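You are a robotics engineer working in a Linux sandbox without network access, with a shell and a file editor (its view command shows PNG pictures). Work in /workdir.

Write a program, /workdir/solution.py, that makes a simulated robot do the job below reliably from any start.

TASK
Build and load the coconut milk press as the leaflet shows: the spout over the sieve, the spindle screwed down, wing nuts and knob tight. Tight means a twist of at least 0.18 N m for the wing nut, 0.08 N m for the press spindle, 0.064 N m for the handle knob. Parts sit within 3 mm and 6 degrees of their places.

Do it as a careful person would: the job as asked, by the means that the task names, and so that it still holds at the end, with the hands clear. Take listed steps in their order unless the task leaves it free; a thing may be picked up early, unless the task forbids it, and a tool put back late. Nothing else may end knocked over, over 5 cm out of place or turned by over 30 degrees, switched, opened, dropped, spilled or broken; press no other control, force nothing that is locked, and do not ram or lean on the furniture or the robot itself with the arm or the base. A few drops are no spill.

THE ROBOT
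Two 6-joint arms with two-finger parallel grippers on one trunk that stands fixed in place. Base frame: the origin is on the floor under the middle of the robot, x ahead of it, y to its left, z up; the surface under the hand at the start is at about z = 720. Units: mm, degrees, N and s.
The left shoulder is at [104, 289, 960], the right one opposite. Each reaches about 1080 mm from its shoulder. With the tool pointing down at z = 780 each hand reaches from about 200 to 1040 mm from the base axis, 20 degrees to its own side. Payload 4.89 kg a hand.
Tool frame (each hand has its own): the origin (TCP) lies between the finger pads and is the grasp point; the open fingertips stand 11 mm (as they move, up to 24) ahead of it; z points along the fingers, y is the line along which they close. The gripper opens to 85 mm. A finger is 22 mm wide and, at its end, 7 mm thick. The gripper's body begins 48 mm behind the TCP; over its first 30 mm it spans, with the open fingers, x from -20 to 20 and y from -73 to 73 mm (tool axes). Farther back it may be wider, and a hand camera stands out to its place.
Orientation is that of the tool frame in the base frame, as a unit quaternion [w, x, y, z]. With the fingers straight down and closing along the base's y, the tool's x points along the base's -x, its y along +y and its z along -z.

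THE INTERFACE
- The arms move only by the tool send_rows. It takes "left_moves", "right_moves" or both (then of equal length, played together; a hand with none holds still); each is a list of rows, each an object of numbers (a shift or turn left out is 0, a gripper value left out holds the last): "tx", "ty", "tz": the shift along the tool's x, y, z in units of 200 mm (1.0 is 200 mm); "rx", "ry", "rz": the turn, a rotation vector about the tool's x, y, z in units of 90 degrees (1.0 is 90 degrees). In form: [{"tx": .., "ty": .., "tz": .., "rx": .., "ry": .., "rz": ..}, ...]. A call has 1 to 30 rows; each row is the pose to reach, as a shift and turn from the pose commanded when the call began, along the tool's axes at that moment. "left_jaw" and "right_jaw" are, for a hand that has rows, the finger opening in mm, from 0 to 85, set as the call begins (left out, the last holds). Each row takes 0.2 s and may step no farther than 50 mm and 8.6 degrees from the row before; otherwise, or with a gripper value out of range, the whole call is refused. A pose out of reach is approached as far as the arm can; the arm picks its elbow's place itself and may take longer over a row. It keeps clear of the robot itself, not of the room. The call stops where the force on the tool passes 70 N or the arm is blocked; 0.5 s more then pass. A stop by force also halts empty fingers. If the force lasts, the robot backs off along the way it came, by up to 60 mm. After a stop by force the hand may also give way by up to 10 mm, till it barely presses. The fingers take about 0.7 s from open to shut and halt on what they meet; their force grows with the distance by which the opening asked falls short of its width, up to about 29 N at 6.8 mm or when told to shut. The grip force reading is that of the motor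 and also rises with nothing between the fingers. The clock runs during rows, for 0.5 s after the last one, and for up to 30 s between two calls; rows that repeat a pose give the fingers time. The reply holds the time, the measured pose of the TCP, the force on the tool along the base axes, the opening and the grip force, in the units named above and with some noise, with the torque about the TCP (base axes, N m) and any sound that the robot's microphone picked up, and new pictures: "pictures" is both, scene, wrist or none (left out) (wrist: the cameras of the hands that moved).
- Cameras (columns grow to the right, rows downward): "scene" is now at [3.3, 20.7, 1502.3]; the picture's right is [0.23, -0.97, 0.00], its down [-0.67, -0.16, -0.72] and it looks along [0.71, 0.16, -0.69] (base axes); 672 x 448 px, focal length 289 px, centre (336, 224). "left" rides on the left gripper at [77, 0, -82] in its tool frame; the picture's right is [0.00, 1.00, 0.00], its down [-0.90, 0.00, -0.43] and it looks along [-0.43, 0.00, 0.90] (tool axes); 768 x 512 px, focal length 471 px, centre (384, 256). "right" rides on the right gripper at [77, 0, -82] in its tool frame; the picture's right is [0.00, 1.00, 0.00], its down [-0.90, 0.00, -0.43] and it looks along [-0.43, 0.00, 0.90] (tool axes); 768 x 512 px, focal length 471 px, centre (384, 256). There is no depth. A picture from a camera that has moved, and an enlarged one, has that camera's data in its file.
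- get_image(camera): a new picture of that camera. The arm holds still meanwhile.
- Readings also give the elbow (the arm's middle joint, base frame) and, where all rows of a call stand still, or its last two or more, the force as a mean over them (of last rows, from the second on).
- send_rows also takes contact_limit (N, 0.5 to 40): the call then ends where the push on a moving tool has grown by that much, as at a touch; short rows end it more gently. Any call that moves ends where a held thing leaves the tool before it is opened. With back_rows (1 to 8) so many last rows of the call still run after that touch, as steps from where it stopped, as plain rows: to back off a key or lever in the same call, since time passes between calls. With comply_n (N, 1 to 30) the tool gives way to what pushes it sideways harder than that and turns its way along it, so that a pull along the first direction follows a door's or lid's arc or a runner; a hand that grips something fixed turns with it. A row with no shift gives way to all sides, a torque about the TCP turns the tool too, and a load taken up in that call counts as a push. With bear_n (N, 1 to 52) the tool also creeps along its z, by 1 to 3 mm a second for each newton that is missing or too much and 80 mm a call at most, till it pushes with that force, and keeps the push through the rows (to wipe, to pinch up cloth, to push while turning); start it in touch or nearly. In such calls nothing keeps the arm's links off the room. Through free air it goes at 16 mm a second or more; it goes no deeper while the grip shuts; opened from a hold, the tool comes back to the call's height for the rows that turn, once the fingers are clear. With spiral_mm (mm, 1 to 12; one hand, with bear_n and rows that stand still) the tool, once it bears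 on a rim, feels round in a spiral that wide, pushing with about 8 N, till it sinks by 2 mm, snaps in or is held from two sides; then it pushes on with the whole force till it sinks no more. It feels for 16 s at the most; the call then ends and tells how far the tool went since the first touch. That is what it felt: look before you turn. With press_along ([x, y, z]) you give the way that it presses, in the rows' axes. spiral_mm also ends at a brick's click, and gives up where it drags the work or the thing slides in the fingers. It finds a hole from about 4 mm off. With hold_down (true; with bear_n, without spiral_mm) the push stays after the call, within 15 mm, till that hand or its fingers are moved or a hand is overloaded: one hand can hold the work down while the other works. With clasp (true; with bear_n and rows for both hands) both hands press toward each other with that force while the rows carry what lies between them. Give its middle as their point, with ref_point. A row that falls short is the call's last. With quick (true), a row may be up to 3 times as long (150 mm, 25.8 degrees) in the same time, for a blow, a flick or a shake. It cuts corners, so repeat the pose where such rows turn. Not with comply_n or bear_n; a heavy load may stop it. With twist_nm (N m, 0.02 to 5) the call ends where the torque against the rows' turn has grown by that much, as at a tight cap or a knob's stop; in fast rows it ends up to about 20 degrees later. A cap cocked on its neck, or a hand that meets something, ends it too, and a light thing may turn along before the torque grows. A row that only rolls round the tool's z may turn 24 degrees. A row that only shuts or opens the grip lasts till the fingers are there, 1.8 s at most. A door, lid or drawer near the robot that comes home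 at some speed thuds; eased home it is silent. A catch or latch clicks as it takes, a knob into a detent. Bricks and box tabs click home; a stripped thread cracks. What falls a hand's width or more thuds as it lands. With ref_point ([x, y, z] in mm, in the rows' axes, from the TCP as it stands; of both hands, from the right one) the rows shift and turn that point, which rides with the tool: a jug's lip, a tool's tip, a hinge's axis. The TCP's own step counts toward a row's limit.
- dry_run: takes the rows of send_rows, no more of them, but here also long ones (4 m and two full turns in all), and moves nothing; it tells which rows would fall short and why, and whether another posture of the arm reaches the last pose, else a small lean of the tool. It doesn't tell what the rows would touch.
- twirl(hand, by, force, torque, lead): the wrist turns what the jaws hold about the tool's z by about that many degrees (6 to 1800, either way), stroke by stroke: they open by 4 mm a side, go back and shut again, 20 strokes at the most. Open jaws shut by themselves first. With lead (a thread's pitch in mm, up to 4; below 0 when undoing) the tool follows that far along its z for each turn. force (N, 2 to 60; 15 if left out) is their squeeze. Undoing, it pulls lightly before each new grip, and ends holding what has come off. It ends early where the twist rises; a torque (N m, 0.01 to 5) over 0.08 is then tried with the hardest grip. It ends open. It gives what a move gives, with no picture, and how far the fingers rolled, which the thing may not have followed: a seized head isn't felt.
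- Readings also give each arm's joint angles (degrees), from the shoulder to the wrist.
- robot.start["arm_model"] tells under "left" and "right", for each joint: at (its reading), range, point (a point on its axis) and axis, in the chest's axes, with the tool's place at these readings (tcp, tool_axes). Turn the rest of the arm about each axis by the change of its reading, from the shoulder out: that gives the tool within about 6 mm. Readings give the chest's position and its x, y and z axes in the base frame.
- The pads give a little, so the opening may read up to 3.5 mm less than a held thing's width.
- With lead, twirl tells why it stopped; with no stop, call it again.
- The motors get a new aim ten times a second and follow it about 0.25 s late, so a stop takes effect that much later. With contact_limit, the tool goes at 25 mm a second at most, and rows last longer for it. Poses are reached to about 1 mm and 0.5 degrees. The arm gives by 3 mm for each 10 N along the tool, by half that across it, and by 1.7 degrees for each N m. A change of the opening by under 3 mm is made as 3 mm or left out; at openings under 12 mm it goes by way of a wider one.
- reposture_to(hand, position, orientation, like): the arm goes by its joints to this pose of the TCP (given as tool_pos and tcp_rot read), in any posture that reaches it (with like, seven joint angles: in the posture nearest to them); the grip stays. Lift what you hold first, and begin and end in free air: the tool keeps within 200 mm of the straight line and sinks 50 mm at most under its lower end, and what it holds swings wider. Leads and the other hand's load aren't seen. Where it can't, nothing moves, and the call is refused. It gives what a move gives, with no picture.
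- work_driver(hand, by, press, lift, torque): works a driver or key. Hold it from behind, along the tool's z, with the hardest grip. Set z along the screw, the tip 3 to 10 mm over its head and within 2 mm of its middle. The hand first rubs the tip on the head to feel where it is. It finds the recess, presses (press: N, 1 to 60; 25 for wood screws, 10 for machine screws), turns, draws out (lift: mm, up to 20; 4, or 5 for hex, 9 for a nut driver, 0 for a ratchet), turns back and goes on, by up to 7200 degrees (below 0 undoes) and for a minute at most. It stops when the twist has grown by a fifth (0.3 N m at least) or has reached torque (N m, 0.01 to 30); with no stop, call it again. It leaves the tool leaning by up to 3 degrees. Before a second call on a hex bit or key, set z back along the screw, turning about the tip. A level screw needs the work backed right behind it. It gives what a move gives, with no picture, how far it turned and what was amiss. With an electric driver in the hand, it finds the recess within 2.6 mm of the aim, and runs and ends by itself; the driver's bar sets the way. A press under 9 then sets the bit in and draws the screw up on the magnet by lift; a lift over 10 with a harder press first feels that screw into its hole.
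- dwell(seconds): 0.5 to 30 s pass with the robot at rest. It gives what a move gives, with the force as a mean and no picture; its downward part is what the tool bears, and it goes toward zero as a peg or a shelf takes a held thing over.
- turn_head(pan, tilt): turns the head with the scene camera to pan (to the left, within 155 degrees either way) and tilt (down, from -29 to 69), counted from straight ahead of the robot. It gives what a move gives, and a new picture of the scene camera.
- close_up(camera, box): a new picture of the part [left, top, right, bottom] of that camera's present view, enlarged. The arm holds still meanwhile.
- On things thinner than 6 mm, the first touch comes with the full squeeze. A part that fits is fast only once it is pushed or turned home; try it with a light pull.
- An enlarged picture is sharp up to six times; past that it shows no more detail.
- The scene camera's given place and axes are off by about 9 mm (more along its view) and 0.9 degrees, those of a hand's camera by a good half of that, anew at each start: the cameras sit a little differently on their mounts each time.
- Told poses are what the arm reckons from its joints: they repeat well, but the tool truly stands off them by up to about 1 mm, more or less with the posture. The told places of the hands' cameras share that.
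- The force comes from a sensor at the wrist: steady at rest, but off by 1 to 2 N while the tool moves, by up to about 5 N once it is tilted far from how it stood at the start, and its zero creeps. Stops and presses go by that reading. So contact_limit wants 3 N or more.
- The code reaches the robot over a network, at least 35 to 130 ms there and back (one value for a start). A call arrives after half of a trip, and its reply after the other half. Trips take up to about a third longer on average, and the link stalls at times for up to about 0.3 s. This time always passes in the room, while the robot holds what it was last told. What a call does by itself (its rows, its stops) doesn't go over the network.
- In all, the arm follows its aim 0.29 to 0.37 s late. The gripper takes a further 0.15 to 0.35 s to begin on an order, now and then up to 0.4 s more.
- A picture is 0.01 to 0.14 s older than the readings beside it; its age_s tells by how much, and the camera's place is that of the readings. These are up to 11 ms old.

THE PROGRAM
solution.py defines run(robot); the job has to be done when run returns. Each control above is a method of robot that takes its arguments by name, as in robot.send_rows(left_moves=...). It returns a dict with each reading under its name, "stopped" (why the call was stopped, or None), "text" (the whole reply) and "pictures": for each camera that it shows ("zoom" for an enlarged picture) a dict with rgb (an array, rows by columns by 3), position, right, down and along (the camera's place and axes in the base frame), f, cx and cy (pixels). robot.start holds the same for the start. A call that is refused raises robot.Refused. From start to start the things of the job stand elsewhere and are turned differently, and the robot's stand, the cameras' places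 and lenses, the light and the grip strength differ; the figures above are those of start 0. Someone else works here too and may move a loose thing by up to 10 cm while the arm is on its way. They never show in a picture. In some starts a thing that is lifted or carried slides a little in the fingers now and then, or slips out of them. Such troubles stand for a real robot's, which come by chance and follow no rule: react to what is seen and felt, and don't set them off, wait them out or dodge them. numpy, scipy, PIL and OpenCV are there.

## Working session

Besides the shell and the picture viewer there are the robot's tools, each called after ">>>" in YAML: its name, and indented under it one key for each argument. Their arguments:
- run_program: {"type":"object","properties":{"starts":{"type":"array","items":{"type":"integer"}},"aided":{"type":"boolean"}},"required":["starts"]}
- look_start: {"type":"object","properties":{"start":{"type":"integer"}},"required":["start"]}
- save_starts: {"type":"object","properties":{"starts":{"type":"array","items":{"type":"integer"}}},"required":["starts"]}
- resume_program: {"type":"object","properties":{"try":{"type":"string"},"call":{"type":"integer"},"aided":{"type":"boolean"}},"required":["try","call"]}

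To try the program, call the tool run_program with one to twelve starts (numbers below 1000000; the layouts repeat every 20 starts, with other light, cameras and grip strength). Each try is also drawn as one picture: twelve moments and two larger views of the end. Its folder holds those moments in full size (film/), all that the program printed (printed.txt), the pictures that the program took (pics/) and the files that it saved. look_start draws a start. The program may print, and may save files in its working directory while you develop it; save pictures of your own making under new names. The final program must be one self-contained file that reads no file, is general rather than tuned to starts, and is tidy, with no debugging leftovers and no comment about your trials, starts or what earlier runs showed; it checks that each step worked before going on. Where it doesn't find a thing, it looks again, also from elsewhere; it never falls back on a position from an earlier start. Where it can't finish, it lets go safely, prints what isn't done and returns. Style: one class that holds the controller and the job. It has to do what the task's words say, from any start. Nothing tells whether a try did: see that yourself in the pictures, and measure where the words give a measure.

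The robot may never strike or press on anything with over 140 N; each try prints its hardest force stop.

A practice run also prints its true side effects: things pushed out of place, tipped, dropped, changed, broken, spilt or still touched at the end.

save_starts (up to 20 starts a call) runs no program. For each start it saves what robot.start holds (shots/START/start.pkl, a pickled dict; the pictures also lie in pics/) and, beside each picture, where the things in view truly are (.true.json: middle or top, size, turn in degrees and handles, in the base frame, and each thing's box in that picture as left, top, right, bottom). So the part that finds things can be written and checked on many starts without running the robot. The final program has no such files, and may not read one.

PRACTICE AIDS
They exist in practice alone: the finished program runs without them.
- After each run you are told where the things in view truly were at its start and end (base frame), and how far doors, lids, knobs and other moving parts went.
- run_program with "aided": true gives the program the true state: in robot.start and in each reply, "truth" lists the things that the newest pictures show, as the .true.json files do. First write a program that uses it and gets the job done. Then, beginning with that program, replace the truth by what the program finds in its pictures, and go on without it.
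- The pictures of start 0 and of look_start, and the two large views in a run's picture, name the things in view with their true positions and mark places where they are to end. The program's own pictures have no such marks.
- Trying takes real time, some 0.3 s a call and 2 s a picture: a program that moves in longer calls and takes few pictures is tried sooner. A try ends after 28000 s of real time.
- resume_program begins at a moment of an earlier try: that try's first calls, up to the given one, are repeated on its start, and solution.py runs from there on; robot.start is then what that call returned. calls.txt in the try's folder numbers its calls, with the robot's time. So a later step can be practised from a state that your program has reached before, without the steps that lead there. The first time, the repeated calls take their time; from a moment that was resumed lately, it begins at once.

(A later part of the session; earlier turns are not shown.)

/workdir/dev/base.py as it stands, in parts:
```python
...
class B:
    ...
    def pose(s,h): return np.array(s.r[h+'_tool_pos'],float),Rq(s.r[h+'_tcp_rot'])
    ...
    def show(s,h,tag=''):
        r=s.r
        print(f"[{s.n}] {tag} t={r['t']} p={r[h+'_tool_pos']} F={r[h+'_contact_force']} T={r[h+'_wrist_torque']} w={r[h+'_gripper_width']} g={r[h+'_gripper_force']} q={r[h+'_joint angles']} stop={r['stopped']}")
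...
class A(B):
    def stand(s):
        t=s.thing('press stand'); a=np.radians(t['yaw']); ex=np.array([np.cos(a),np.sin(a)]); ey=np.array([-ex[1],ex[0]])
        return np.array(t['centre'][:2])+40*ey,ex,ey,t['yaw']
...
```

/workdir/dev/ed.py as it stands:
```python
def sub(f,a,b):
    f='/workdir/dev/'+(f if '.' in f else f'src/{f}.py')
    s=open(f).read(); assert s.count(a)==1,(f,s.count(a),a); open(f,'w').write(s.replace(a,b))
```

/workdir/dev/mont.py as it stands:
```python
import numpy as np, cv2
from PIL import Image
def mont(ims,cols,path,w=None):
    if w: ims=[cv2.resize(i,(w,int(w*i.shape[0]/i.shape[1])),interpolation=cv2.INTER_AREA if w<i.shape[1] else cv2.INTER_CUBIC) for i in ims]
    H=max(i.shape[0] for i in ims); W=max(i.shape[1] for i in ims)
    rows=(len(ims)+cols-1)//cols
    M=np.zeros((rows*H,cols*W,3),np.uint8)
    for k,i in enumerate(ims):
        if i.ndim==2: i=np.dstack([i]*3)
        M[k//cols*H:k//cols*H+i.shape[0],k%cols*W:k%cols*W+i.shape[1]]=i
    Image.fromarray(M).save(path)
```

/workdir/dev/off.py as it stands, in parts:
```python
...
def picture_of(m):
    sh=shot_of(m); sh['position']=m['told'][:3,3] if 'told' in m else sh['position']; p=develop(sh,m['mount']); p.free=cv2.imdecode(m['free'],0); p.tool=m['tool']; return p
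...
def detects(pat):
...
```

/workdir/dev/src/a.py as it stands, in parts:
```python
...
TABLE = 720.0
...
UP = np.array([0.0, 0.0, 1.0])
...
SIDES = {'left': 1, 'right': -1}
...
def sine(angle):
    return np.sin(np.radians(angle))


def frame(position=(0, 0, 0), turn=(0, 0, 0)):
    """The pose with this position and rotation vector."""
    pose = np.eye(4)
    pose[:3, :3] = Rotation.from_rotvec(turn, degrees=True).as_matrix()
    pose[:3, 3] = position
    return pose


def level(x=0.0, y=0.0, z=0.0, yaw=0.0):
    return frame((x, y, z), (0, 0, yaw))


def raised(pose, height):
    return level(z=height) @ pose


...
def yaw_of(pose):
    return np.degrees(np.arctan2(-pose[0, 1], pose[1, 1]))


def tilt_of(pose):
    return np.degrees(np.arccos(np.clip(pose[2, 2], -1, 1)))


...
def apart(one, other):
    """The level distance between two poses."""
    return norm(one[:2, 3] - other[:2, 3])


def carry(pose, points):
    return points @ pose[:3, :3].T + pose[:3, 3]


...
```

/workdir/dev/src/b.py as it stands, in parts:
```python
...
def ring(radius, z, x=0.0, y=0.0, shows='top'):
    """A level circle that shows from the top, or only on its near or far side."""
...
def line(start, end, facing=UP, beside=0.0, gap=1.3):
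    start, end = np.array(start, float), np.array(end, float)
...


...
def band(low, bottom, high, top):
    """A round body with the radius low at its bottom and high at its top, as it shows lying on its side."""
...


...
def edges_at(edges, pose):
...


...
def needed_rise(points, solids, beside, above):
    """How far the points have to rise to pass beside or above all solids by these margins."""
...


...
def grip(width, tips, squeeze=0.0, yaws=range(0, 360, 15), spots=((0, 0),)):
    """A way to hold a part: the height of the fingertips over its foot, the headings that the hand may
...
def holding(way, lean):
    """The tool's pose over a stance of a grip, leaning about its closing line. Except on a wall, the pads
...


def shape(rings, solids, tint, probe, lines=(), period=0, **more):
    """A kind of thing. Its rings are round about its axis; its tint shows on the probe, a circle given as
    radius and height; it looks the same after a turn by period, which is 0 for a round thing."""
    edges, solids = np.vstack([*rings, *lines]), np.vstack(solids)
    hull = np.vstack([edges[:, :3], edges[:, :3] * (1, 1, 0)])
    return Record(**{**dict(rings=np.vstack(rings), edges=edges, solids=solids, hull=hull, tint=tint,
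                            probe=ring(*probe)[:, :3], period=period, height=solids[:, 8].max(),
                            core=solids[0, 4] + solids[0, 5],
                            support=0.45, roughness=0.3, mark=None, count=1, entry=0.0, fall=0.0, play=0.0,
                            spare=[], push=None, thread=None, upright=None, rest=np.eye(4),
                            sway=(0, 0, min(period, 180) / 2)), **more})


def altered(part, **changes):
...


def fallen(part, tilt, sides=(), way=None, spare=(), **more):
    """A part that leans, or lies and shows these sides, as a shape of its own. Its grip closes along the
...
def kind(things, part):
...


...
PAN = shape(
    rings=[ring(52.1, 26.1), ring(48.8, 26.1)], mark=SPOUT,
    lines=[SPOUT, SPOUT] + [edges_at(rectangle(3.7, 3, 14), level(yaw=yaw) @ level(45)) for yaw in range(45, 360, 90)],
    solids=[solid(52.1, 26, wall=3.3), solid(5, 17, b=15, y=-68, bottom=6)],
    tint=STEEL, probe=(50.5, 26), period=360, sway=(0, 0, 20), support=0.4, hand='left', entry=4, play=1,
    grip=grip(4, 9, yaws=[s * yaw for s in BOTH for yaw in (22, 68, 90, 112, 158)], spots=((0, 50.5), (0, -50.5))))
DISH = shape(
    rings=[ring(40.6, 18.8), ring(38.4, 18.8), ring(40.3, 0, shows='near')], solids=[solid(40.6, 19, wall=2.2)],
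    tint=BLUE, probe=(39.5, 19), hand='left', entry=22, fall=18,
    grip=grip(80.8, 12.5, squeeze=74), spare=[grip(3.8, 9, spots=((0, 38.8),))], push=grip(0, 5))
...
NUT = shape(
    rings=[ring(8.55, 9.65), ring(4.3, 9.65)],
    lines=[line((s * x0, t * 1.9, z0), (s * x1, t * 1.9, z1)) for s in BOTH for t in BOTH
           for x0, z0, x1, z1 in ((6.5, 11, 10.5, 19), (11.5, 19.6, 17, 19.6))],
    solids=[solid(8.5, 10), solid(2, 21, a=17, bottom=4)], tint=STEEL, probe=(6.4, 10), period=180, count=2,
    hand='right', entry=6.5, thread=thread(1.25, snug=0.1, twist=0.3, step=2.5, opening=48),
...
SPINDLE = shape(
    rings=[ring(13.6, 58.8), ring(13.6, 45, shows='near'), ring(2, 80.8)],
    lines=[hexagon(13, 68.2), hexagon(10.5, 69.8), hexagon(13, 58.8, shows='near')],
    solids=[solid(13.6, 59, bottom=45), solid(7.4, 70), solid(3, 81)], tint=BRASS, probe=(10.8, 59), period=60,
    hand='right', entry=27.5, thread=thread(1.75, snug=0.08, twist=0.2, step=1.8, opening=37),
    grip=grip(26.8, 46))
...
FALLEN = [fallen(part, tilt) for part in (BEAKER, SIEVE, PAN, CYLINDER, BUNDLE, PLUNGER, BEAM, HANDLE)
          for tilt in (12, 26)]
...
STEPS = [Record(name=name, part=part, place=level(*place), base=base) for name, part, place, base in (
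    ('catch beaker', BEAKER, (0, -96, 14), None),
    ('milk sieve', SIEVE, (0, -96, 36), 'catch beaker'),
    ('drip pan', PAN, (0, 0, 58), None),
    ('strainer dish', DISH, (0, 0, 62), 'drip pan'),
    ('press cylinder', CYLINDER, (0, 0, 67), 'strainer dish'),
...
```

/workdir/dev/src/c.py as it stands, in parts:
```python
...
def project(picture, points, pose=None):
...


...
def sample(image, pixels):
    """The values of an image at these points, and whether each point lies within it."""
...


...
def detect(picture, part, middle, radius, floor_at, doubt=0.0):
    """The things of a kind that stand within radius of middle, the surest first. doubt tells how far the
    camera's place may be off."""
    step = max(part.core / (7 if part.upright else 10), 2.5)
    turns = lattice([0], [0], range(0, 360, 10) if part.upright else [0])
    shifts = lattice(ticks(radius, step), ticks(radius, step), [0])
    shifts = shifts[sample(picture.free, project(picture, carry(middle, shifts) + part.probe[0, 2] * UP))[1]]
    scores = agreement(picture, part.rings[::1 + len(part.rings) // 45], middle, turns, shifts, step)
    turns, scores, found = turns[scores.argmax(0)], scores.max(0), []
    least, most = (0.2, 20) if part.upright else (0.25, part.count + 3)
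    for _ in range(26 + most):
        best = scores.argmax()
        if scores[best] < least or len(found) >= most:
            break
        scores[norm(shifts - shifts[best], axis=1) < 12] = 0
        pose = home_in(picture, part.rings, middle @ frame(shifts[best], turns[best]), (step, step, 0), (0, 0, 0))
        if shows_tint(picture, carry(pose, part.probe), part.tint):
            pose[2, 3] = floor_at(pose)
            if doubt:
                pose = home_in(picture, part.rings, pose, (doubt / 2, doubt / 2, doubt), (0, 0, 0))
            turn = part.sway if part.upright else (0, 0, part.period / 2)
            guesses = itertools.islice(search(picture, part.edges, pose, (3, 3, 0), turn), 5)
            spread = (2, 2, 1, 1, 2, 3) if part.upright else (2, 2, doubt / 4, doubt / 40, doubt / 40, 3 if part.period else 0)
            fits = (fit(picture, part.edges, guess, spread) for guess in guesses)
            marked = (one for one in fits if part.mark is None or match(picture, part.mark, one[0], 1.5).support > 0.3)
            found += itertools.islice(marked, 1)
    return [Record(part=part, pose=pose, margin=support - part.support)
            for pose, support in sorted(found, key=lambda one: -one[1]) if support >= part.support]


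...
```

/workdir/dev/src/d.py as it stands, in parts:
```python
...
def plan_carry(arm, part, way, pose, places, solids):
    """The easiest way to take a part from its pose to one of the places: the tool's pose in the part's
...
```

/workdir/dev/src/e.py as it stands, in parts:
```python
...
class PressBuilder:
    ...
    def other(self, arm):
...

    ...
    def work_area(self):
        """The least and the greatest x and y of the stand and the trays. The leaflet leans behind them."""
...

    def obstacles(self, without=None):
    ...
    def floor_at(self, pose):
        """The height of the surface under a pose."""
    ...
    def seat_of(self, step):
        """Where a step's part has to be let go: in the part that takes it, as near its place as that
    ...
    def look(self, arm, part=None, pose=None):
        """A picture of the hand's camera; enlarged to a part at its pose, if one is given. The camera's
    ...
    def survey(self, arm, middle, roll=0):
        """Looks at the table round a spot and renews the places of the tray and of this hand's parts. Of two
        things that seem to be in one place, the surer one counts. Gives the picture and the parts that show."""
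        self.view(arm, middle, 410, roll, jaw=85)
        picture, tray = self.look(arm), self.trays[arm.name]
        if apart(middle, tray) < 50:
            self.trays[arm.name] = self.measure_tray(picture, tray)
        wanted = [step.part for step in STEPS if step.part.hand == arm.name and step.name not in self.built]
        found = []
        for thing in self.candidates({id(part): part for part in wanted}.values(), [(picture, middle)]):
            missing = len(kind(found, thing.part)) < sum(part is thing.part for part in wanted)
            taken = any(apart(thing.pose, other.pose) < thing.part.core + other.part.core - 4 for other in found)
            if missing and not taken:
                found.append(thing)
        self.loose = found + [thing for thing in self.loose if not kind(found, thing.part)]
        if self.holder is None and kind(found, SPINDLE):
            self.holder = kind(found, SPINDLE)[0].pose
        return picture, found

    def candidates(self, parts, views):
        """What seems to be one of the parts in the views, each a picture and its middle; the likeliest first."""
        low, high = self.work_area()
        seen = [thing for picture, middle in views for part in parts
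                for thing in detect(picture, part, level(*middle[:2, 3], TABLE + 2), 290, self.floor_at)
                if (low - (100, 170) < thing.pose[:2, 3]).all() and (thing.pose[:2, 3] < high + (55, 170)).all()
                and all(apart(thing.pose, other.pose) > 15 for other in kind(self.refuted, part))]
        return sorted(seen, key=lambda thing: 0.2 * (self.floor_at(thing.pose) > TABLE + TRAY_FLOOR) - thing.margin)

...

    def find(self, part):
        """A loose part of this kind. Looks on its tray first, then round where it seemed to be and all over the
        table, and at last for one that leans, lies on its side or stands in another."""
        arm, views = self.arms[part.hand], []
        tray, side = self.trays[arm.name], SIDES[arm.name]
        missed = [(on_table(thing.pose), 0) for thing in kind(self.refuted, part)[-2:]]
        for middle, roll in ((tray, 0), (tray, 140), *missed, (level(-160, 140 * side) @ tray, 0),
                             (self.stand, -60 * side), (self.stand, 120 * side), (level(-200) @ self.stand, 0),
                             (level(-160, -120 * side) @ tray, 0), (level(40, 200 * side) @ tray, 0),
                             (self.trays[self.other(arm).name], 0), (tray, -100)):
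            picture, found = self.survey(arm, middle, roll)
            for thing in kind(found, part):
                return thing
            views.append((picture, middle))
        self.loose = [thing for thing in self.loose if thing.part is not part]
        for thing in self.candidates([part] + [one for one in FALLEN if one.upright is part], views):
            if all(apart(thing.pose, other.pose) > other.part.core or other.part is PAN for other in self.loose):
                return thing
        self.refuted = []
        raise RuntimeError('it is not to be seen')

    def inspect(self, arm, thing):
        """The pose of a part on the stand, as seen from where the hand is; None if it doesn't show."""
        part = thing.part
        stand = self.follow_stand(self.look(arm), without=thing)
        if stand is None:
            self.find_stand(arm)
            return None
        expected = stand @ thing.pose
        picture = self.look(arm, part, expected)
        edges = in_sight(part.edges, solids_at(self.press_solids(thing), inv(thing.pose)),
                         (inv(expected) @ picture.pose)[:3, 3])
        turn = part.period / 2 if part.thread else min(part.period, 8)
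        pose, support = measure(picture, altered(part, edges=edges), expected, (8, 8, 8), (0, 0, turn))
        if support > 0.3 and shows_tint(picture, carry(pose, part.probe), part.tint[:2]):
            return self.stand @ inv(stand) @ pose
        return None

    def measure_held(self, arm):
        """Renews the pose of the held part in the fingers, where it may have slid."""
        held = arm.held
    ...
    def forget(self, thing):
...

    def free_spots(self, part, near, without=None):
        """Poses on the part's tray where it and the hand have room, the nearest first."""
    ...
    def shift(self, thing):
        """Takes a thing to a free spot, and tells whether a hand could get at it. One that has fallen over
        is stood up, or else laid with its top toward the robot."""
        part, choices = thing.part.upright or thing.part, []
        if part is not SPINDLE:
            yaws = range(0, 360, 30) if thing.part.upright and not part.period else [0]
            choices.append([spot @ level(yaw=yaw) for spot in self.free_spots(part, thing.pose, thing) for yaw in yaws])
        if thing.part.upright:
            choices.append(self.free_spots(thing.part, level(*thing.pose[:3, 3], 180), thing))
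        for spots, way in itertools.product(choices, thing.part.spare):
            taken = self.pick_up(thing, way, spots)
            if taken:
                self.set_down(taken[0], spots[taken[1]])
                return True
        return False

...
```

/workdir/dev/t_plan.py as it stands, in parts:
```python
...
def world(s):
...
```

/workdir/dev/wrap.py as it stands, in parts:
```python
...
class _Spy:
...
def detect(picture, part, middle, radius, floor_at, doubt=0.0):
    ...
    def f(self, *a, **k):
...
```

View /workdir/v/a.png

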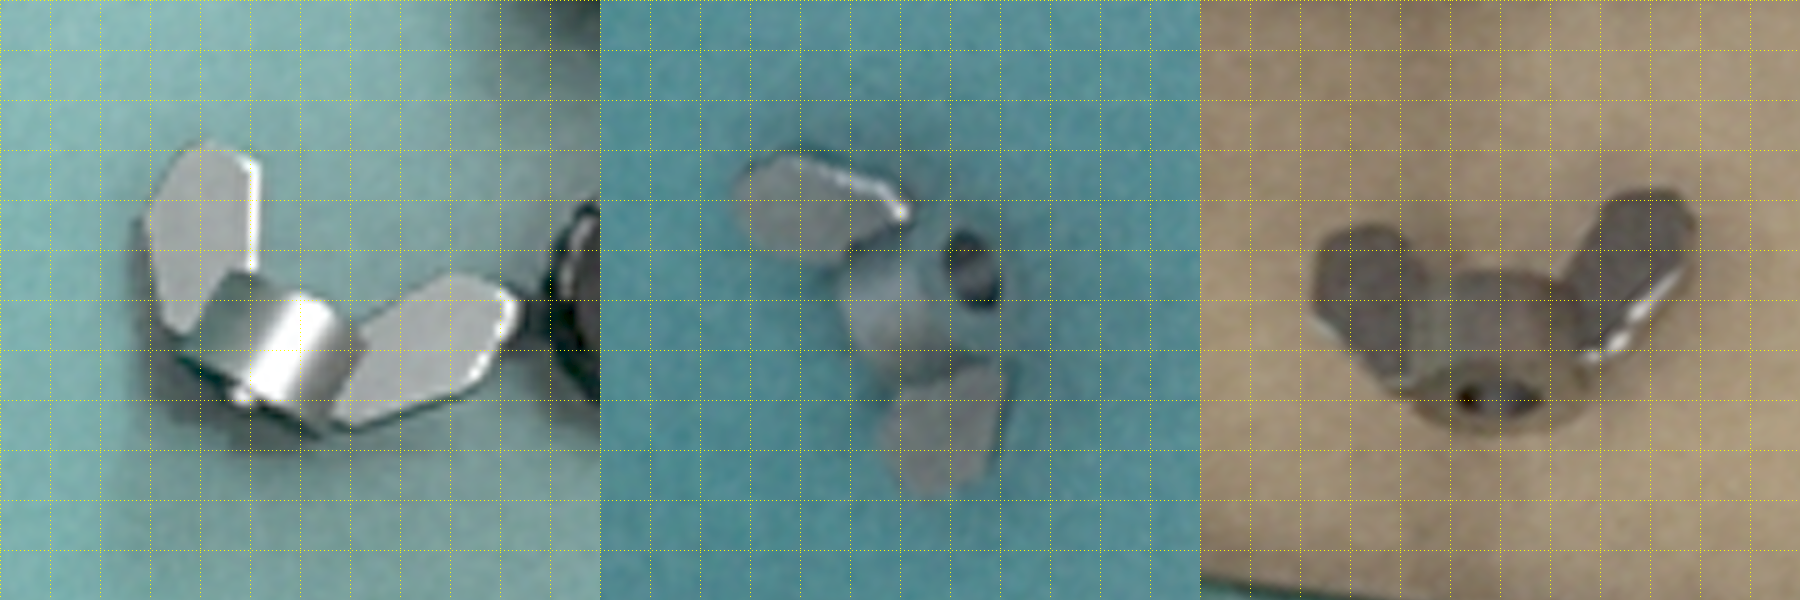

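```bash
cd /workdir/dev; python3 - <<'E'
from ed import sub
sub('b','''    """A level circle that shows from the top, or only on its near or far side."""''','''    """A level circle that shows from the top or the bottom, or only on its near or far side."""''')
sub('b','''{'top': 0 * outward + UP, 'near': outward, 'far': -outward}[shows]''','''{'top': 0 * outward + UP, 'bottom': 0 * outward - UP, 'near': outward, 'far': -outward}[shows]''')
sub('b','''def fallen(part, tilt, sides=(), way=None, spare=(), **more):
    """A part that leans, or lies and shows these sides, as a shape of its own. Its grip closes along the
    axis of the tilt, rest is the part's pose in its frame, and in_hand is the part as it shows in that grip."""
    way = way or part.grip
    edges = np.vstack([part.edges if part.period == 180 else part.rings, *sides])
    body = edges[:, :3] if sides else part.hull
    rest = frame(turn=(0, tilt, 0)) @ level(z=-way.tips - 6)
    waist = -carry(rest, body)[:, 2].min()
    rest = raised(rest, waist)
    way = grip(way.width, waist - 6, way.squeeze, (0, 180), way.spots[:1])
    return altered(
        part, rings=edges_at(edges, rest), edges=edges_at(edges, rest), hull=carry(rest, body),
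        probe=carry(rest, sides[0][:, :3] * UP if sides else part.probe), height=carry(rest, body)[:, 2].max(),
        period=360, mark=None, fall=10, upright=part, rest=rest, sway=(0, 12, 10), grip=way, spare=[way, *spare],
        in_hand=altered(part, edges=np.vstack([part.edges, edges]), upright=part), **more)
''','''def fallen(part, tilt, sides=(), way=None, yaw=0, spare=(), **more):
    """A part that leans, or lies and shows these sides, as a shape of its own. Its grip closes along the
    axis of the tilt, rest is the part's pose in its frame, and in_hand is the part as it shows in that grip.
    What the wrist can't take out of the tilt is left as slant: from there it tips upright by itself."""
    way = way or part.grip
    edges = np.vstack([part.edges if part.period == 180 else part.rings, *sides])
    body = edges[:, :3] if sides else part.hull
    rest = frame(turn=(0, tilt, 0)) @ level(z=-way.tips - 6, yaw=yaw)
    waist, slant = -carry(rest, body)[:, 2].min(), max(tilt - 90, 0)
    rest = raised(rest, waist)
    way = grip(way.width, max(waist - 6, 2), way.squeeze, (0, 180), way.spots[:1])
    return altered(
        part, rings=edges_at(edges, rest), edges=edges_at(edges, rest), hull=carry(rest, body),
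        probe=carry(rest, sides[0][:, :3] * UP if sides else part.probe), height=carry(rest, body)[:, 2].max(),
        period=360, mark=None, fall=10, upright=part, rest=rest, sway=(0, 12, 10), grip=way, spare=[way, *spare],
        slant=frame((0, 0, part.core * sine(slant)), (0, slant, 0)) @ level(yaw=yaw),
        in_hand=altered(part, edges=np.vstack([part.edges, edges]), upright=part), **more)
''')
sub('b','''FALLEN += [fallen(DISH, 15, way=DISH.spare[0]),''','''WING = ((10.9, 1.8), (18.5, 10.4), (18.6, 19), (16.3, 20.8), (11.2, 20.4), (6, 11))
NUT_SIDE = [edges_at(band(8.4, 0, 8.4, 9.65), level(yaw=-90)), ring(8.4, 0, shows='bottom'), ring(4, 0, shows='bottom')]
NUT_SIDE += [line((s * x0, 1.9, z0), (s * x1, 1.9, z1), (0, 1, 0), gap=0.6)
             for s in BOTH for (x0, z0), (x1, z1) in zip(WING, WING[1:])]
FALLEN += [fallen(NUT, tilt, NUT_SIDE, way=grip(37.5, 12), yaw=90) for tilt in (90, 121)]
FALLEN += [fallen(DISH, 15, way=DISH.spare[0]),''')
E
cat > t_lying.py <<'E'
from off import *
import sys
from multiprocessing import Pool
CASES=[('044_start152',(754,-255,732),330,420),('044_start149',(879,-302,731),400,470),('044_start153',(752,-191,727),320,400),('043_start144',(716,-116,741),300,400)]
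def job(a):
    run,pos,m=a
    p=picture_of(m); px=project(p,np.array([pos],float))[0]
    vis=sample(p.free,np.array([px])); 
    if not (vis[1][0] and vis[0][0]): return None
    out=[]
    t0=time.process_time()
    for sh in [one for one in FALLEN if one.upright is NUT]:
        z=724 if pos[2] in (732,731) else 720 if pos[2]==727 else 734
        r=detect(p,sh,m['middle'],290,lambda pose:z)
        out+=[(round(t.margin,2),int(tilt_of(sh.rest)),'OK' if norm(t.pose[:2,3]-pos[:2])<14 else '--',int(yaw_of(t.pose))) for t in r]
    out.sort(reverse=True)
    return m['id'],int(norm(p.pose[:3,3]-pos)),out[:5],'%.0fs'%(time.process_time()-t0)
J=[]
for run,pos,a,b in CASES:
    seen=set()
    for m in detects(run):
        if a<m['n']<b and m['name']=='wing nut' and m['n'] not in seen and len(seen)<12:
            seen.add(m['n']); J.append((run,pos,m))
with Pool(6) as P:
    for r in P.imap(job,J):
        if r: print(*r)
E
nproc; time OMP_NUM_THREADS=1 python3 t_lying.py
```

```text
2
044/152:339 383 [(np.float64(0.2), 89, 'OK', 60), (np.float64(0.09), 121, 'OK', 59)] 12s
044/152:341 401 [(np.float64(0.22), 89, 'OK', 58), (np.float64(0.1), 89, '--', 99)] 12s
044/152:343 462 [(np.float64(0.32), 89, 'OK', 59), (np.float64(0.0), 121, '--', -53)] 12s
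044/152:345 476 [(np.float64(0.21), 121, '--', -35), (np.float64(0.09), 121, '--', -5), (np.float64(0.09), 121, '--', -5), (np.float64(0.06), 121, '--', -50), (np.float64(0.03), 121, '--', 4)] 12s
044/152:349 459 [(np.float64(0.03), 121, '--', -15), (np.float64(0.02), 89, '--', -67), (np.float64(0.01), 121, '--', 165)] 12s
044/152:351 444 [(np.float64(0.33), 89, 'OK', 59), (np.float64(0.21), 121, '--', 155), (np.float64(0.12), 121, '--', -80), (np.float64(0.09), 89, '--', -31), (np.float64(0.07), 89, '--', -170)] 12s
044/152:357 410 [(np.float64(0.13), 89, '--', -118), (np.float64(0.08), 121, '--', -51)] 12s
044/152:359 383 [(np.float64(0.3), 89, 'OK', 60), (np.float64(0.05), 89, '--', 113), (np.float64(0.02), 121, 'OK', 53)] 11s
044/152:361 400 [(np.float64(0.21), 89, 'OK', 58), (np.float64(0.09), 89, '--', 101)] 12s
044/149:408 425 [(np.float64(0.17), 121, '--', 3), (np.float64(0.17), 89, '--', 118), (np.float64(0.14), 121, '--', 4), (np.float64(0.13), 121, '--', 4), (np.float64(0.13), 121, '--', 3)] 12s
044/149:410 393 [(np.float64(0.07), 121, 'OK', -150), (np.float64(0.01), 121, '--', 179)] 12s
044/149:412 521 [(np.float64(0.22), 89, 'OK', -148), (np.float64(0.07), 89, '--', 94)] 11s
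044/149:422 434 [(np.float64(0.29), 121, 'OK', -148), (np.float64(0.28), 89, 'OK', -147), (np.float64(0.17), 121, '--', 5), (np.float64(0.17), 121, '--', -1), (np.float64(0.16), 121, '--', 4)] 12s
044/149:426 395 [(np.float64(0.26), 121, 'OK', -148), (np.float64(0.19), 89, 'OK', -146), (np.float64(0.09), 89, '--', 1), (np.float64(0.06), 121, '--', 165), (np.float64(0.01), 89, '--', 100)] 12s
044/149:428 425 [(np.float64(0.18), 121, '--', 4), (np.float64(0.16), 121, '--', 4), (np.float64(0.1), 121, 'OK', -153), (np.float64(0.08), 121, '--', 2), (np.float64(0.07), 121, '--', 17)] 12s
044/149:430 392 [(np.float64(0.11), 121, 'OK', -149), (np.float64(0.05), 89, '--', -92), (np.float64(0.04), 89, '--', -96)] 12s
044/153:321 477 [(np.float64(0.11), 121, 'OK', 96)] 12s
044/153:323 504 [(np.float64(0.12), 121, 'OK', 99), (np.float64(0.03), 121, '--', 40)] 11s
044/153:329 471 [(np.float64(0.13), 121, '--', 97), (np.float64(0.04), 121, '--', 95), (np.float64(0.02), 89, 'OK', 105), (np.float64(0.02), 89, '--', -121), (np.float64(0.01), 121, '--', 163)] 12s
044/153:331 439 [(np.float64(0.19), 121, 'OK', 96), (np.float64(0.19), 89, '--', 110), (np.float64(0.06), 121, '--', -21), (np.float64(0.03), 121, '--', 64), (np.float64(0.01), 121, '--', 0)] 12s
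044/153:333 393 [(np.float64(0.17), 121, '--', -170), (np.float64(0.15), 89, '--', 64), (np.float64(0.02), 121, '--', -174)] 12s
044/153:337 425 [(np.float64(0.17), 89, '--', 65), (np.float64(0.1), 121, '--', 154), (np.float64(0.06), 121, '--', 44), (np.float64(0.06), 121, '--', -9), (np.float64(0.05), 121, '--', 59)] 12s
044/153:339 393 [(np.float64(0.13), 121, 'OK', 96), (np.float64(0.07), 121, '--', -88), (np.float64(0.07), 121, '--', -110), (np.float64(0.03), 121, '--', 113), (np.float64(0.01), 121, '--', -108)] 12s
044/153:341 476 [(np.float64(0.11), 121, 'OK', 97), (np.float64(0.01), 89, 'OK', 55)] 12s
044/153:343 504 [(np.float64(0.08), 121, 'OK', 99), (np.float64(0.07), 121, '--', 38), (np.float64(0.07), 121, '--', 32), (np.float64(0.01), 121, '--', 12), (np.float64(0.01), 89, '--', -106)] 11s
043/144:375 427 [(np.float64(0.41), 121, 'OK', -124), (np.float64(0.35), 89, 'OK', -123), (np.float64(0.16), 121, '--', -5), (np.float64(0.1), 121, '--', 44), (np.float64(0.1), 121, '--', -12)] 12s
043/144:377 432 [(np.float64(0.08), 89, '--', -101)] 12s
043/144:382 429 [(np.float64(0.42), 121, 'OK', -124), (np.float64(0.34), 89, 'OK', -123), (np.float64(0.2), 121, '--', -8), (np.float64(0.11), 89, '--', 99), (np.float64(0.09), 89, '--', -146)] 12s
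043/144:384 431 [] 12s
043/144:391 428 [(np.float64(0.4), 121, 'OK', -124), (np.float64(0.32), 89, 'OK', -124), (np.float64(0.18), 121, '--', -5), (np.float64(0.16), 121, '--', -6), (np.float64(0.11), 121, '--', -6)] 12s
043/144:393 432 [] 11s
043/144:395 426 [(np.float64(0.41), 121, 'OK', -124), (np.float64(0.32), 89, 'OK', -123), (np.float64(0.15), 121, '--', -7), (np.float64(0.14), 121, '--', -6), (np.float64(0.12), 121, '--', -6)] 11s
043/144:397 431 [] 11s
real	3m19.302s
user	6m30.840s
sys	0m2.518s
```

```bash
cd /workdir/dev; python3 - <<'E'
from ed import sub
sub('b','''upright=None, rest=np.eye(4),
''','''upright=None, rest=np.eye(4), slant=np.eye(4),
''')
sub('e','''        for thing in self.candidates({id(part): part for part in wanted}.values(), [(picture, middle)]):''',
'''        for thing in self.candidates({id(part): part for part in wanted}.values(), [(picture, middle)], 290):''')
sub('e','''    def candidates(self, parts, views):
        """What seems to be one of the parts in the views, each a picture and its middle; the likeliest first."""
        low, high = self.work_area()
        seen = [thing for picture, middle in views for part in parts
                for thing in detect(picture, part, level(*middle[:2, 3], TABLE + 2), 290, self.floor_at)
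''','''    def candidates(self, parts, views, radius, doubt=0.0):
        """What seems to be one of the parts in the views, each a picture and its middle; the likeliest first."""
        low, high = self.work_area()
        seen = [thing for picture, middle in views for part in parts
                for thing in detect(picture, part, middle, radius, self.floor_at, doubt)
''')
sub('e','''        self.view(arm, middle, 410, roll, jaw=85)
        picture, tray = self.look(arm), self.trays[arm.name]
''','''        self.view(arm, middle, 410, roll, jaw=85)
        picture, tray, middle = self.look(arm), self.trays[arm.name], level(*middle[:2, 3], TABLE + 2)
''')
sub('e','''        return picture, found

''','''        return (picture, middle), found

''')
sub('e','''Gives the picture and the parts that show."""''','''Gives the view and the parts that show."""''')
old=open('src/e.py').read()
a=old.index('    def find(self, part):'); b=old.index('    def inspect(self')
new='''    def find(self, part):
        """A loose part of this kind that shows clearly, or twice in one place. Looks on its tray first, then
        all over the table, and at last for one that leans, lies on its side or rests on another."""
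        arm, views = self.arms[part.hand], []
        tray, side = self.trays[arm.name], SIDES[arm.name]
        for middle, roll in ((tray, 0), (tray, 140), (level(-160, 140 * side) @ tray, 0), (self.stand, -60 * side),
                             (self.stand, 120 * side), (level(-200) @ self.stand, 0),
                             (level(-160, -120 * side) @ tray, 0), (level(40, 200 * side) @ tray, 0),
                             (self.trays[self.other(arm).name], 0), (tray, -100)):
            earlier = kind(self.loose, part)
            view, found = self.survey(arm, middle, roll)
            for thing in kind(found, part):
                if thing.margin > 0.1 or any(apart(thing.pose, other.pose) < 4 for other in earlier):
                    return thing
            views.append(view)
        self.loose = [thing for thing in self.loose if thing.part is not part]
        return self.find_fallen(arm, [part] + [one for one in FALLEN if one.upright is part], views)

    def find_fallen(self, arm, shapes, views):
        """Takes a closer look at the places where the views seem to show one of the shapes, and gives the
        thing that shows best. It is taken to be on the surface unless another height fits clearly better."""
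        suspects, visited, seen = self.refuted[-1:] + self.candidates(shapes, views, 290), [], []
        for suspect in suspects:
            middle = level(*carry(suspect.pose, suspect.part.hull).mean(0)[:2], self.floor_at(suspect.pose))
            if len(visited) == 6 or any(score > 0.3 for score, _ in seen):
                break
            if all(apart(middle, other) > 25 for other in visited):
                visited.append(middle)
                self.view(arm, middle, 250, 0, jaw=85)
                view = self.look(arm), middle
                seen += [(thing.margin - doubt / 200, thing) for doubt in (0, 20)
                         for thing in self.candidates(shapes, [view], 50, doubt) if not self.mistaken(thing)]
        if not seen:
            self.refuted = []
            raise RuntimeError('it is not to be seen')
        return max(seen, key=lambda one: one[0])[1]

    def mistaken(self, thing):
        """Whether a thing seems to be where another is, which it could neither cover nor stand in."""
        return any(apart(thing.pose, other.pose) < other.part.core for other in self.loose
                   if other.part is not PAN and thing.part.core < other.part.core + 5)

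'''
open('src/e.py','w').write(old[:a]+new+old[b:])
sub('e','''            yaws = range(0, 360, 30) if thing.part.upright and not part.period else [0]
            choices.append([spot @ level(yaw=yaw) for spot in self.free_spots(part, thing.pose, thing) for yaw in yaws])
        if thing.part.upright:
            choices.append(self.free_spots(thing.part, level(*thing.pose[:3, 3], 180), thing))
''','''            yaws = range(0, 360, 30) if thing.part.upright and (part is NUT or not part.period) else [0]
            choices.append([spot @ level(yaw=yaw) @ thing.part.slant
                            for spot in self.free_spots(part, thing.pose, thing) for yaw in yaws])
        if thing.part.upright:
            choices.append([spot for yaw in (180, 155, 205)
                            for spot in self.free_spots(thing.part, level(*thing.pose[:3, 3], yaw), thing)])
''')
sub('c','''    """The things of a kind that stand within radius of middle, the surest first. doubt tells how far the
    camera's place may be off."""''','''    """The things of a kind that stand within radius of middle, the surest first. doubt tells how far their
    height, or the camera's place, may be off."""''')
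E
grep -n "self.refuted" src/e.py; sed -n 1,40p t_plan.py; grep -E "found (wing nut|press spindle)|measure press spindle FALLEN|loose" ../runs/044_start148/log.txt | awk '$1>480' | cut -c1-260 | head -14; for s in 145 149 152; do grep -E "found press spindle|measure press spindle FALLEN" ../runs/044_start$s/log.txt | cut -c1-200 | head -8; done
```

```text
20:        self.refuted = []   # things that seemed to lie somewhere, but did not at a closer look
300:                and all(apart(thing.pose, other.pose) > 15 for other in kind(self.refuted, part))]
331:        suspects, visited, seen = self.refuted[-1:] + self.candidates(shapes, views, 290), [], []
343:            self.refuted = []
398:                self.refuted.append(thing)
512:        self.refuted.append(thing)
import time,pickle,sys,glob,json
exec(''.join(open(f'/workdir/dev/src/{k}.py').read() for k in 'abcde'))
NM={'catch beaker':BEAKER,'milk sieve':SIEVE,'drip pan':PAN,'strainer dish':DISH,'press cylinder':CYLINDER,'coconut bundle':BUNDLE,'wooden plunger':PLUNGER,'cross beam':BEAM,'turning handle':HANDLE,'wing nut':NUT,'press spindle':SPINDLE,'handle knob':KNOB}
def truth(s):
    T={}
    for f in glob.glob(f'/workdir/shots/{s}/pics/*.true.json'):
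        t=json.load(open(f)); t=t['things'] if isinstance(t,dict) else t
        for x in t: T[x['name'],tuple(x['centre']) if x['name']=='wing nut' else 0]=x
    f=glob.glob(f'/workdir/runs/02[23]_start{s+20}/log.pkl')
    if f:
        for e in pickle.load(open(f[0],'rb')):
            for x in e['truth']: T.setdefault((x['name'],tuple(x['centre']) if x['name']=='wing nut' else 0),x)
    return list(T.values())
def tp(t):
    P=level(*t['centre'][:2],724 if t['foot_top_z'][0]>722 else 720,t['yaw'])
    return P@level(0,{'drip pan':17,'press stand':40}.get(t['name'],0))
def world(s):
    B=PressBuilder(Record(start=pickle.load(open(f'/workdir/shots/{s}/start.pkl','rb'))))
    for t in truth(s):
        if t['name']=='press stand': B.stand=tp(t)
        elif 'tray' in t['name'] and 'teal' in t['name']: B.trays['left' if 'press' in t['name'] else 'right']=level(*t['centre'][:2],720,t['yaw'])
        elif t['name'] in NM: B.loose.append(Record(part=NM[t['name']],pose=tp(t)))
        if t['name']=='press spindle': B.holder=tp(t)
    if 'right' not in B.trays: B.trays['right']=level(*B.holder[:2,3],720,yaw_of(B.holder))@level(85,5)
    return B
if __name__=='__main__':
  for s in [int(a) for a in sys.argv[1:]] or range(20):
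    B=world(s); out=[]; t0=time.time()
    for st in STEPS:
        part=st.part; th=[t for t in B.loose if t.part is part]
        turns=[level(yaw=y) for y in range(0,360,60 if part is HANDLE else 15 if part is NUT else part.period or 15)]
        txt=st.name.split()[-1][:4]+':'
        if th:
            th=th[0]; places=[B.seat_of(st)@t for t in turns]
            for arm in (B.arms[part.hand],B.other(B.arms[part.hand])):
                pl=plan_carry(arm,part,part.grip,th.pose,places,B.obstacles(th))
                if pl: break
            if pl:
                h=pl[0]; txt+=('' if arm.name==part.hand else arm.name[0].upper())+'%d'%round(-np.degrees(np.arcsin(h[2,0])))+('o' if part is BEAM and abs(h[0,3])>30 else '')
            else:
 481 1059.3    loose handle (767.4 -436.8 724.0 y-32.5 t0.0) knob (692.5 -341.4 724.0 y-0.0 t0.0) nut (740.9 -344.9 724.0 y7.3 t0.0) spindle (777.8 -263.8 724.0 y-25.5 t0.0) tray (784.9 -349.9 720.0 y-88.3 t0.0)
 481 1059.3   found wing nut rest 0 (740.9 -344.9 724.0 y7.3 t0.0) margin 0.26 TRUE (741.0 -346.0 724.0 y-173.0 t0.0) tilt 0
 492 1077.5    loose nut (778.7 -288.8 724.0 y32.2 t0.0) handle (767.2 -437.1 724.0 y-32.5 t0.0) spindle (777.5 -263.9 724.0 y-26.2 t0.0) knob (687.7 -344.9 724.0 y-0.0 t0.0) tray (784.6 -350.0 720.0 y-88.3 t0.0)
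 492 1077.5   found wing nut rest 0 (778.7 -288.8 724.0 y32.2 t0.0) margin 0.33 TRUE (779.0 -289.0 724.0 y-147.0 t0.0) tilt 0
 494 1080.5    loose handle (767.5 -437.0 724.0 y-32.5 t0.0) knob (692.5 -341.5 724.0 y-0.0 t0.0) spindle (777.8 -263.9 724.0 y-25.5 t0.0) nut (778.7 -288.8 724.0 y32.2 t0.0) tray (784.9 -350.0 720.0 y-88.3 t0.0)
 496 1086.2    loose knob (692.0 -341.6 724.0 y-0.0 t0.0) handle (767.3 -437.6 724.0 y-32.4 t0.0) spindle (777.3 -264.0 724.0 y-25.9 t0.0) nut (778.7 -288.8 724.0 y32.2 t0.0) tray (785.3 -350.2 720.0 y-88.3 t0.0)
 498 1092.2    loose handle (767.2 -437.0 724.0 y-32.4 t0.0) spindle (777.6 -264.0 724.0 y-26.2 t0.0) knob (692.5 -341.3 724.0 y-0.0 t0.0) nut (778.7 -288.8 724.0 y32.2 t0.0) tray (785.3 -350.2 720.0 y-88.3 t0.0)
 500 1095.6    loose knob (693.5 -341.4 724.0 y-0.0 t0.0) spindle (778.4 -263.7 724.0 y-27.3 t0.0) handle (767.6 -437.6 724.0 y-31.3 t0.0) nut (778.7 -288.8 724.0 y32.2 t0.0) tray (785.3 -350.2 720.0 y-88.3 t0.0)
 502 1100.2    loose spindle (776.9 -264.3 724.0 y-25.7 t0.0) knob (693.5 -341.4 724.0 y-0.0 t0.0) handle (767.6 -437.6 724.0 y-31.3 t0.0) nut (778.7 -288.8 724.0 y32.2 t0.0) tray (785.3 -350.2 720.0 y-88.3 t0.0)
 504 1106.7    loose spindle (777.3 -264.1 724.0 y-25.2 t0.0) knob (693.5 -341.4 724.0 y-0.0 t0.0) handle (767.6 -437.6 724.0 y-31.3 t0.0) nut (778.7 -288.8 724.0 y32.2 t0.0) tray (785.3 -350.2 720.0 y-88.3 t0.0)
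 506 1111.9    loose knob (692.4 -342.0 724.0 y-0.0 t0.0) spindle (777.2 -264.1 724.0 y24.2 t0.0) handle (767.6 -437.6 724.0 y-31.3 t0.0) nut (778.7 -288.8 724.0 y32.2 t0.0) tray (785.3 -350.2 720.0 y-88.3 t0.0)
 508 1114.9    loose handle (767.1 -437.4 724.0 y-32.4 t0.0) knob (692.9 -342.1 724.0 y-0.0 t0.0) spindle (777.6 -264.5 724.0 y20.1 t0.0) nut (778.7 -288.8 724.0 y32.2 t0.0) tray (785.3 -350.2 720.0 y-88.3 t0.0)
 510 1118.9    loose handle (767.8 -437.7 724.0 y-30.9 t0.0) knob (777.4 -286.9 724.0 y-0.0 t0.0) spindle (777.6 -264.5 724.0 y20.1 t0.0) nut (778.7 -288.8 724.0 y32.2 t0.0) tray (785.3 -350.2 720.0 y-88.3 t0.0)
 512 1124.3    loose handle (767.8 -437.7 724.0 y-30.9 t0.0) knob (777.4 -286.9 724.0 y-0.0 t0.0) spindle (777.6 -264.5 724.0 y20.1 t0.0) nut (778.7 -288.8 724.0 y32.2 t0.0) tray (785.3 -350.2 720.0 y-88.3 t0.0)
 407 1055.0   found press spindle rest 0 (742.6 -61.5 724.0 y27.3 t0.0) margin 0.27 TRUE (743.0 -61.0 724.0 y-90.0 t0.0) tilt 0
 435 1114.2   found press spindle rest 0 (959.0 267.2 720.0 y12.6 t0.0) margin 0.01 TRUE (777.0 7.0 713.0 y115.0 t0.0) tilt 95
 462 1183.4   found press spindle rest 80 (783.7 11.7 719.7 y34.3 t13.5) margin 0.37 TRUE (777.0 7.0 713.0 y115.0 t0.0) tilt 95
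 484 1266.7   found press spindle rest 80 (996.0 394.0 720.1 y104.6 t5.9) margin 0.18 TRUE (777.0 7.0 713.0 y115.0 t0.0) tilt 95
 487 1304.8     measure press spindle FALLEN80 exp (996.0 394.0 720.1 y104.6 t5.9) got (1001.4 390.4 718.8 y100.8 t14.1) sup 0.30 TRUE (777.0 7.0 713.0 y115.0 t0.0) tilt 95
 511 1364.2   found press spindle rest 80 (1009.3 316.6 719.9 y104.0 t0.7) margin 0.02 TRUE (777.0 7.0 713.0 y115.0 t0.0) tilt 95
 533 1448.5   found press spindle rest 80 (979.4 391.5 720.2 y115.9 t5.2) margin 0.06 TRUE (777.0 7.0 713.0 y115.0 t0.0) tilt 95
 536 1486.8     measure press spindle FALLEN80 exp (979.4 391.5 720.2 y115.9 t5.2) got (988.8 389.0 724.6 y112.2 t1.7) sup 0.20 TRUE (777.0 7.0 713.0 y115.0 t0.0) tilt 95
 550 1148.6   found press spindle rest 0 (801.2 -197.2 724.0 y-25.3 t0.0) margin 0.23 TRUE (801.0 -197.0 724.0 y-88.0 t0.0) tilt 0
 578 1208.8   found press spindle rest 80 (803.1 -136.1 719.9 y104.6 t10.3) margin 0.27 TRUE (806.0 -145.0 720.0 y-170.0 t0.0) tilt 91
 598 1285.3   found press spindle rest 80 (644.5 -262.8 719.8 y-89.8 t8.2) margin 0.02 TRUE (806.0 -145.0 720.0 y-170.0 t0.0) tilt 91
 618 1361.7   found press spindle rest 80 (786.8 -132.4 721.2 y-6.4 t5.4) margin 0.04 TRUE (806.0 -145.0 720.0 y-170.0 t0.0) tilt 91
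 638 1437.8   found press spindle rest 80 (950.2 137.0 719.8 y1.7 t18.0) margin 0.06 TRUE (806.0 -145.0 720.0 y-170.0 t0.0) tilt 91
 678 1590.2   found press spindle rest 80 (803.1 -135.6 720.1 y104.4 t8.8) margin 0.28 TRUE (806.0 -145.0 720.0 y-170.0 t0.0) tilt 91
 698 1668.3   found press spindle rest 80 (952.4 137.0 720.9 y1.7 t19.7) margin 0.07 TRUE (806.0 -145.0 720.0 y-170.0 t0.0) tilt 91
 497  977.8   found press spindle rest 0 (800.6 -208.3 724.0 y-27.7 t0.0) margin 0.27 TRUE (800.0 -208.0 724.0 y-95.0 t0.0) tilt 0
 527 1042.3   found press spindle rest 80 (918.9 -292.9 723.9 y23.9 t9.1) margin 0.35 TRUE (912.0 -296.0 718.0 y113.0 t0.0) tilt 90
 547 1119.8   found press spindle rest 80 (760.0 39.9 719.8 y82.1 t8.0) margin 0.17 TRUE (912.0 -296.0 718.0 y113.0 t0.0) tilt 90
 567 1197.0   found press spindle rest 80 (948.9 -159.8 719.7 y-99.7 t0.2) margin 0.07 TRUE (912.0 -296.0 718.0 y113.0 t0.0) tilt 90
 570 1234.9     measure press spindle FALLEN80 exp (948.9 -159.8 719.7 y-99.7 t0.2) got (944.7 -159.0 724.8 y-101.1 t4.5) sup 0.18 TRUE (912.0 -296.0 718.0 y113.0 t0.0) tilt 90
 591 1286.0   found press spindle rest 80 (639.7 238.8 720.0 y93.2 t9.4) margin 0.15 TRUE (912.0 -296.0 718.0 y113.0 t0.0) tilt 90
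 594 1323.4     measure press spindle FALLEN80 exp (639.7 238.8 720.0 y93.2 t9.4) got (639.4 248.4 717.0 y92.6 t20.5) sup 0.33 TRUE (912.0 -296.0 718.0 y113.0 t0.0) tilt 90
 616 1377.7   found press spindle rest 80 (756.9 19.7 719.9 y81.6 t10.7) margin 0.15 TRUE (912.0 -296.0 718.0 y113.0 t0.0) tilt 90
```

```bash
cd /workdir/dev; cat > t_block.py <<'E'
from t_plan import *
def scene(s,upto):
    B=world(s)
    for st in STEPS[:upto]:
        B.built[st.name]=Record(part=st.part,pose=st.place)
        th=kind(B.loose,st.part)
        if th: B.forget(th[0])
    return B
def options(B,thing,step):
    part=thing.part.upright or thing.part; out=[]
    places=[B.seat_of(step)@level(yaw=y) for y in range(0,360,15)]
    def plan(way,places):
        for arm in (B.arms['right'],B.arms['left']):
            p=plan_carry(arm,thing.part,way,thing.pose,[q@inv(thing.part.rest) for q in places],B.obstacles(thing))
            if p: return arm.name[0]+'%.0f'%(180-tilt_of(thing.pose@p[0]))
        return '-'
    if thing.part is part or part is SPINDLE: out.append('direct '+plan(thing.part.grip,places))
    calls=[]
    B.pick_up=lambda th,way,spots: calls.append('%d:%s'%(len(spots),plan(way,spots)))
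    B.shift(thing)
    return out+calls
SP=next(f for f in FALLEN if f.upright is SPINDLE)
def lying(x,y,z,yaw,t): return level(x,y,z,yaw)@frame(turn=(0,t,0))
if __name__=='__main__':
  for s,pose in ((5,lying(783.7,11.7,719.7,34.3,13.5)),(9,lying(803.1,-136.1,719.9,104.6,10.3)),(12,lying(918.9,-292.9,723.9,23.9,9.1))):
    B=scene(s,10); B.loose=[t for t in B.loose if t.part is not SPINDLE]
    t0=time.time(); print(s,options(B,Record(part=SP,pose=pose),STEPS[10]),time.time()-t0)
  B=scene(8,9); B.loose=[t for t in B.loose if t.part is not NUT]
  th=Record(part=NUT,pose=level(778.7,-288.8,724,32.2)); print(options(B,th,STEPS[9]))
  for way in NUT.spare:
    for st in way.stances:
        pts=carry(th.pose@st@holding(way,0),way.points); so=B.obstacles(th)
        print(way.width,[round(needed_rise(pts,so[i:i+1],2.5,1.5),1) for i in range(len(so)) if needed_rise(pts,so[i:i+1],2.5,1.5)>0])
  print(SP.grip.tips,SP.height,SP.rest.round(1))
E
python3 t_block.py
```

```text
5 ['direct -', '24:-', '24:-', '24:-'] 0.684279203414917
9 ['direct -', '24:-', '24:-', '24:-'] 1.6089222431182861
12 ['direct -', '24:r3', '24:r3', '24:r3'] 1.0419912338256836
['direct -', '8:-', '8:-']
4 [np.float64(49.1), np.float64(20.7), np.float64(31.7), np.float64(12.1)]
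4 [np.float64(49.1), np.float64(60.1), np.float64(62.1), np.float64(12.1)]
4 [np.float64(49.1), np.float64(60.1), np.float64(62.1), np.float64(12.1)]
4 [np.float64(49.1), np.float64(20.7), np.float64(31.7), np.float64(12.1)]
37 [np.float64(50.5), np.float64(1.6), np.float64(13.5)]
37 [np.float64(50.5), np.float64(1.6), np.float64(13.5)]
8.688389401329893 29.23992296205303 [[  0.2   0.    1.  -51.2]
 [  0.    1.    0.    0. ]
 [ -1.    0.    0.2   5.7]
 [  0.    0.    0.    1. ]]
```

```bash
cd /workdir/dev; python3 - <<'E'
from ed import sub
sub('b','''def grip(width, tips, squeeze=0.0, yaws=range(0, 360, 15), spots=((0, 0),)):
    """A way to hold a part: the height of the fingertips over its foot, the headings that the hand may
    have, and where it may stand, across and along its closing line, from the part's axis."""''',
'''def grip(width, tips, squeeze=0.0, yaws=range(0, 360, 15), spots=((0, 0),), x=0.0):
    """A way to hold a part: the height of the fingertips over its foot, the headings that the hand may
    have, and where it may stand, across and along its closing line, from the point x of the part."""''')
sub('b','''stances=[level(yaw=yaw) @ level(*spot) for''','''stances=[level(x, yaw=yaw) @ level(*spot) for''')
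sub('b','''def holding(way, lean):''','''def abreast(*distances):
    """Spots for a grip at these distances to both sides."""
    return [(side * distance, 0) for distance in distances for side in BOTH]


def holding(way, lean):''')
sub('b','''spots=((0, 0), (-50, 0), (50, 0)))''','''spots=abreast(0, 50))''')
sub('b','''spots=((-13, 0), (13, 0)))''','''spots=abreast(13, 21))''')
sub('b','''spots=((-30, 0), (30, 0), (-46, 0), (46, 0)))''','''spots=abreast(30, 46))''')
sub('b','''spare=[grip(26.8, 10, yaws=(0, 180)), grip(11.6, 4, yaws=(0, 180), spots=((-24, 0),))])]''',
'''spare=[grip(26.8, 10, yaws=(0, 180), spots=abreast(0, 8)),
                         grip(11.6, 4, yaws=(0, 180), spots=abreast(0, 10), x=-32)])]''')
E
cat >> t_block.py <<'E'
  rng=np.random.default_rng(0)
  import collections
  for shape_,upto in ((SP,10),)+tuple((f,8) for f in FALLEN if f.upright is NUT):
   C=collections.Counter()
   for s in range(0,20,2):
    B=scene(s,upto); B.loose=[t for t in B.loose if t.part is not shape_.upright]
    n=0
    while n<6:
        u=rng.random(); p=B.holder[:2,3]*(1-u)+B.stand[:2,3]*u+rng.normal(0,45,2)
        pose=level(*p,0,rng.uniform(0,360)); pose[2,3]=B.floor_at(pose)
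        if needed_rise(carry(pose,shape_.hull),B.obstacles(),0,0)>3: continue
        n+=1; o=options(B,Record(part=shape_,pose=pose),STEPS[upto])
        k=next((i for i,x in enumerate(o) if x[-1]!='-'),None); C[k, round(pose[2,3])]+=1
   print(round(tilt_of(shape_.rest)),dict(C))
E
python3 t_block.py | cut -c1-250
```

```text
5 ['direct -', '24:-', '24:-', '24:-'] 1.1838629245758057
9 ['direct -', '24:-', '24:-', '24:r14'] 1.996497631072998
12 ['direct -', '24:r3', '24:r3', '24:r9'] 1.561751127243042
['direct -', '8:r12', '8:-']
4 [np.float64(49.1), np.float64(20.7), np.float64(31.7), np.float64(12.1)]
4 [np.float64(49.1), np.float64(60.1), np.float64(62.1), np.float64(12.1)]
4 [np.float64(49.1), np.float64(60.1), np.float64(62.1), np.float64(12.1)]
4 [np.float64(49.1), np.float64(20.7), np.float64(31.7), np.float64(12.1)]
4 [np.float64(9.7)]
4 [np.float64(49.1), np.float64(60.1), np.float64(62.1), np.float64(12.1)]
4 [np.float64(49.1), np.float64(60.1), np.float64(62.1), np.float64(12.1)]
4 [np.float64(9.7)]
37 [np.float64(50.5), np.float64(1.6), np.float64(13.5)]
37 [np.float64(50.5), np.float64(1.6), np.float64(13.5)]
8.688389401329893 29.23992296205303 [[  0.2   0.    1.  -51.2]
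 [  0.    1.    0.    0. ]
 [ -1.    0.    0.2   5.7]
 [  0.    0.    0.    1. ]]
80 {(0, 724): 19, (3, 724): 5, (1, 724): 5, (None, 724): 4, (None, 778): 3, (2, 724): 3, (0, 734): 2, (None, 734): 4, (None, 720): 6, (1, 778): 3, (1, 734): 3, (0, 778): 1, (3, 778): 2}
90 {(None, 724): 23, (0, 724): 4, (1, 724): 7, (None, 720): 6, (None, 778): 8, (1, 734): 4, (None, 734): 5, (0, 778): 2, (0, 720): 1}
121 {(None, 724): 14, (1, 724): 6, (0, 778): 2, (None, 778): 18, (None, 720): 5, (0, 724): 5, (0, 720): 1, (None, 734): 5, (1, 734): 2, (1, 778): 2}
```

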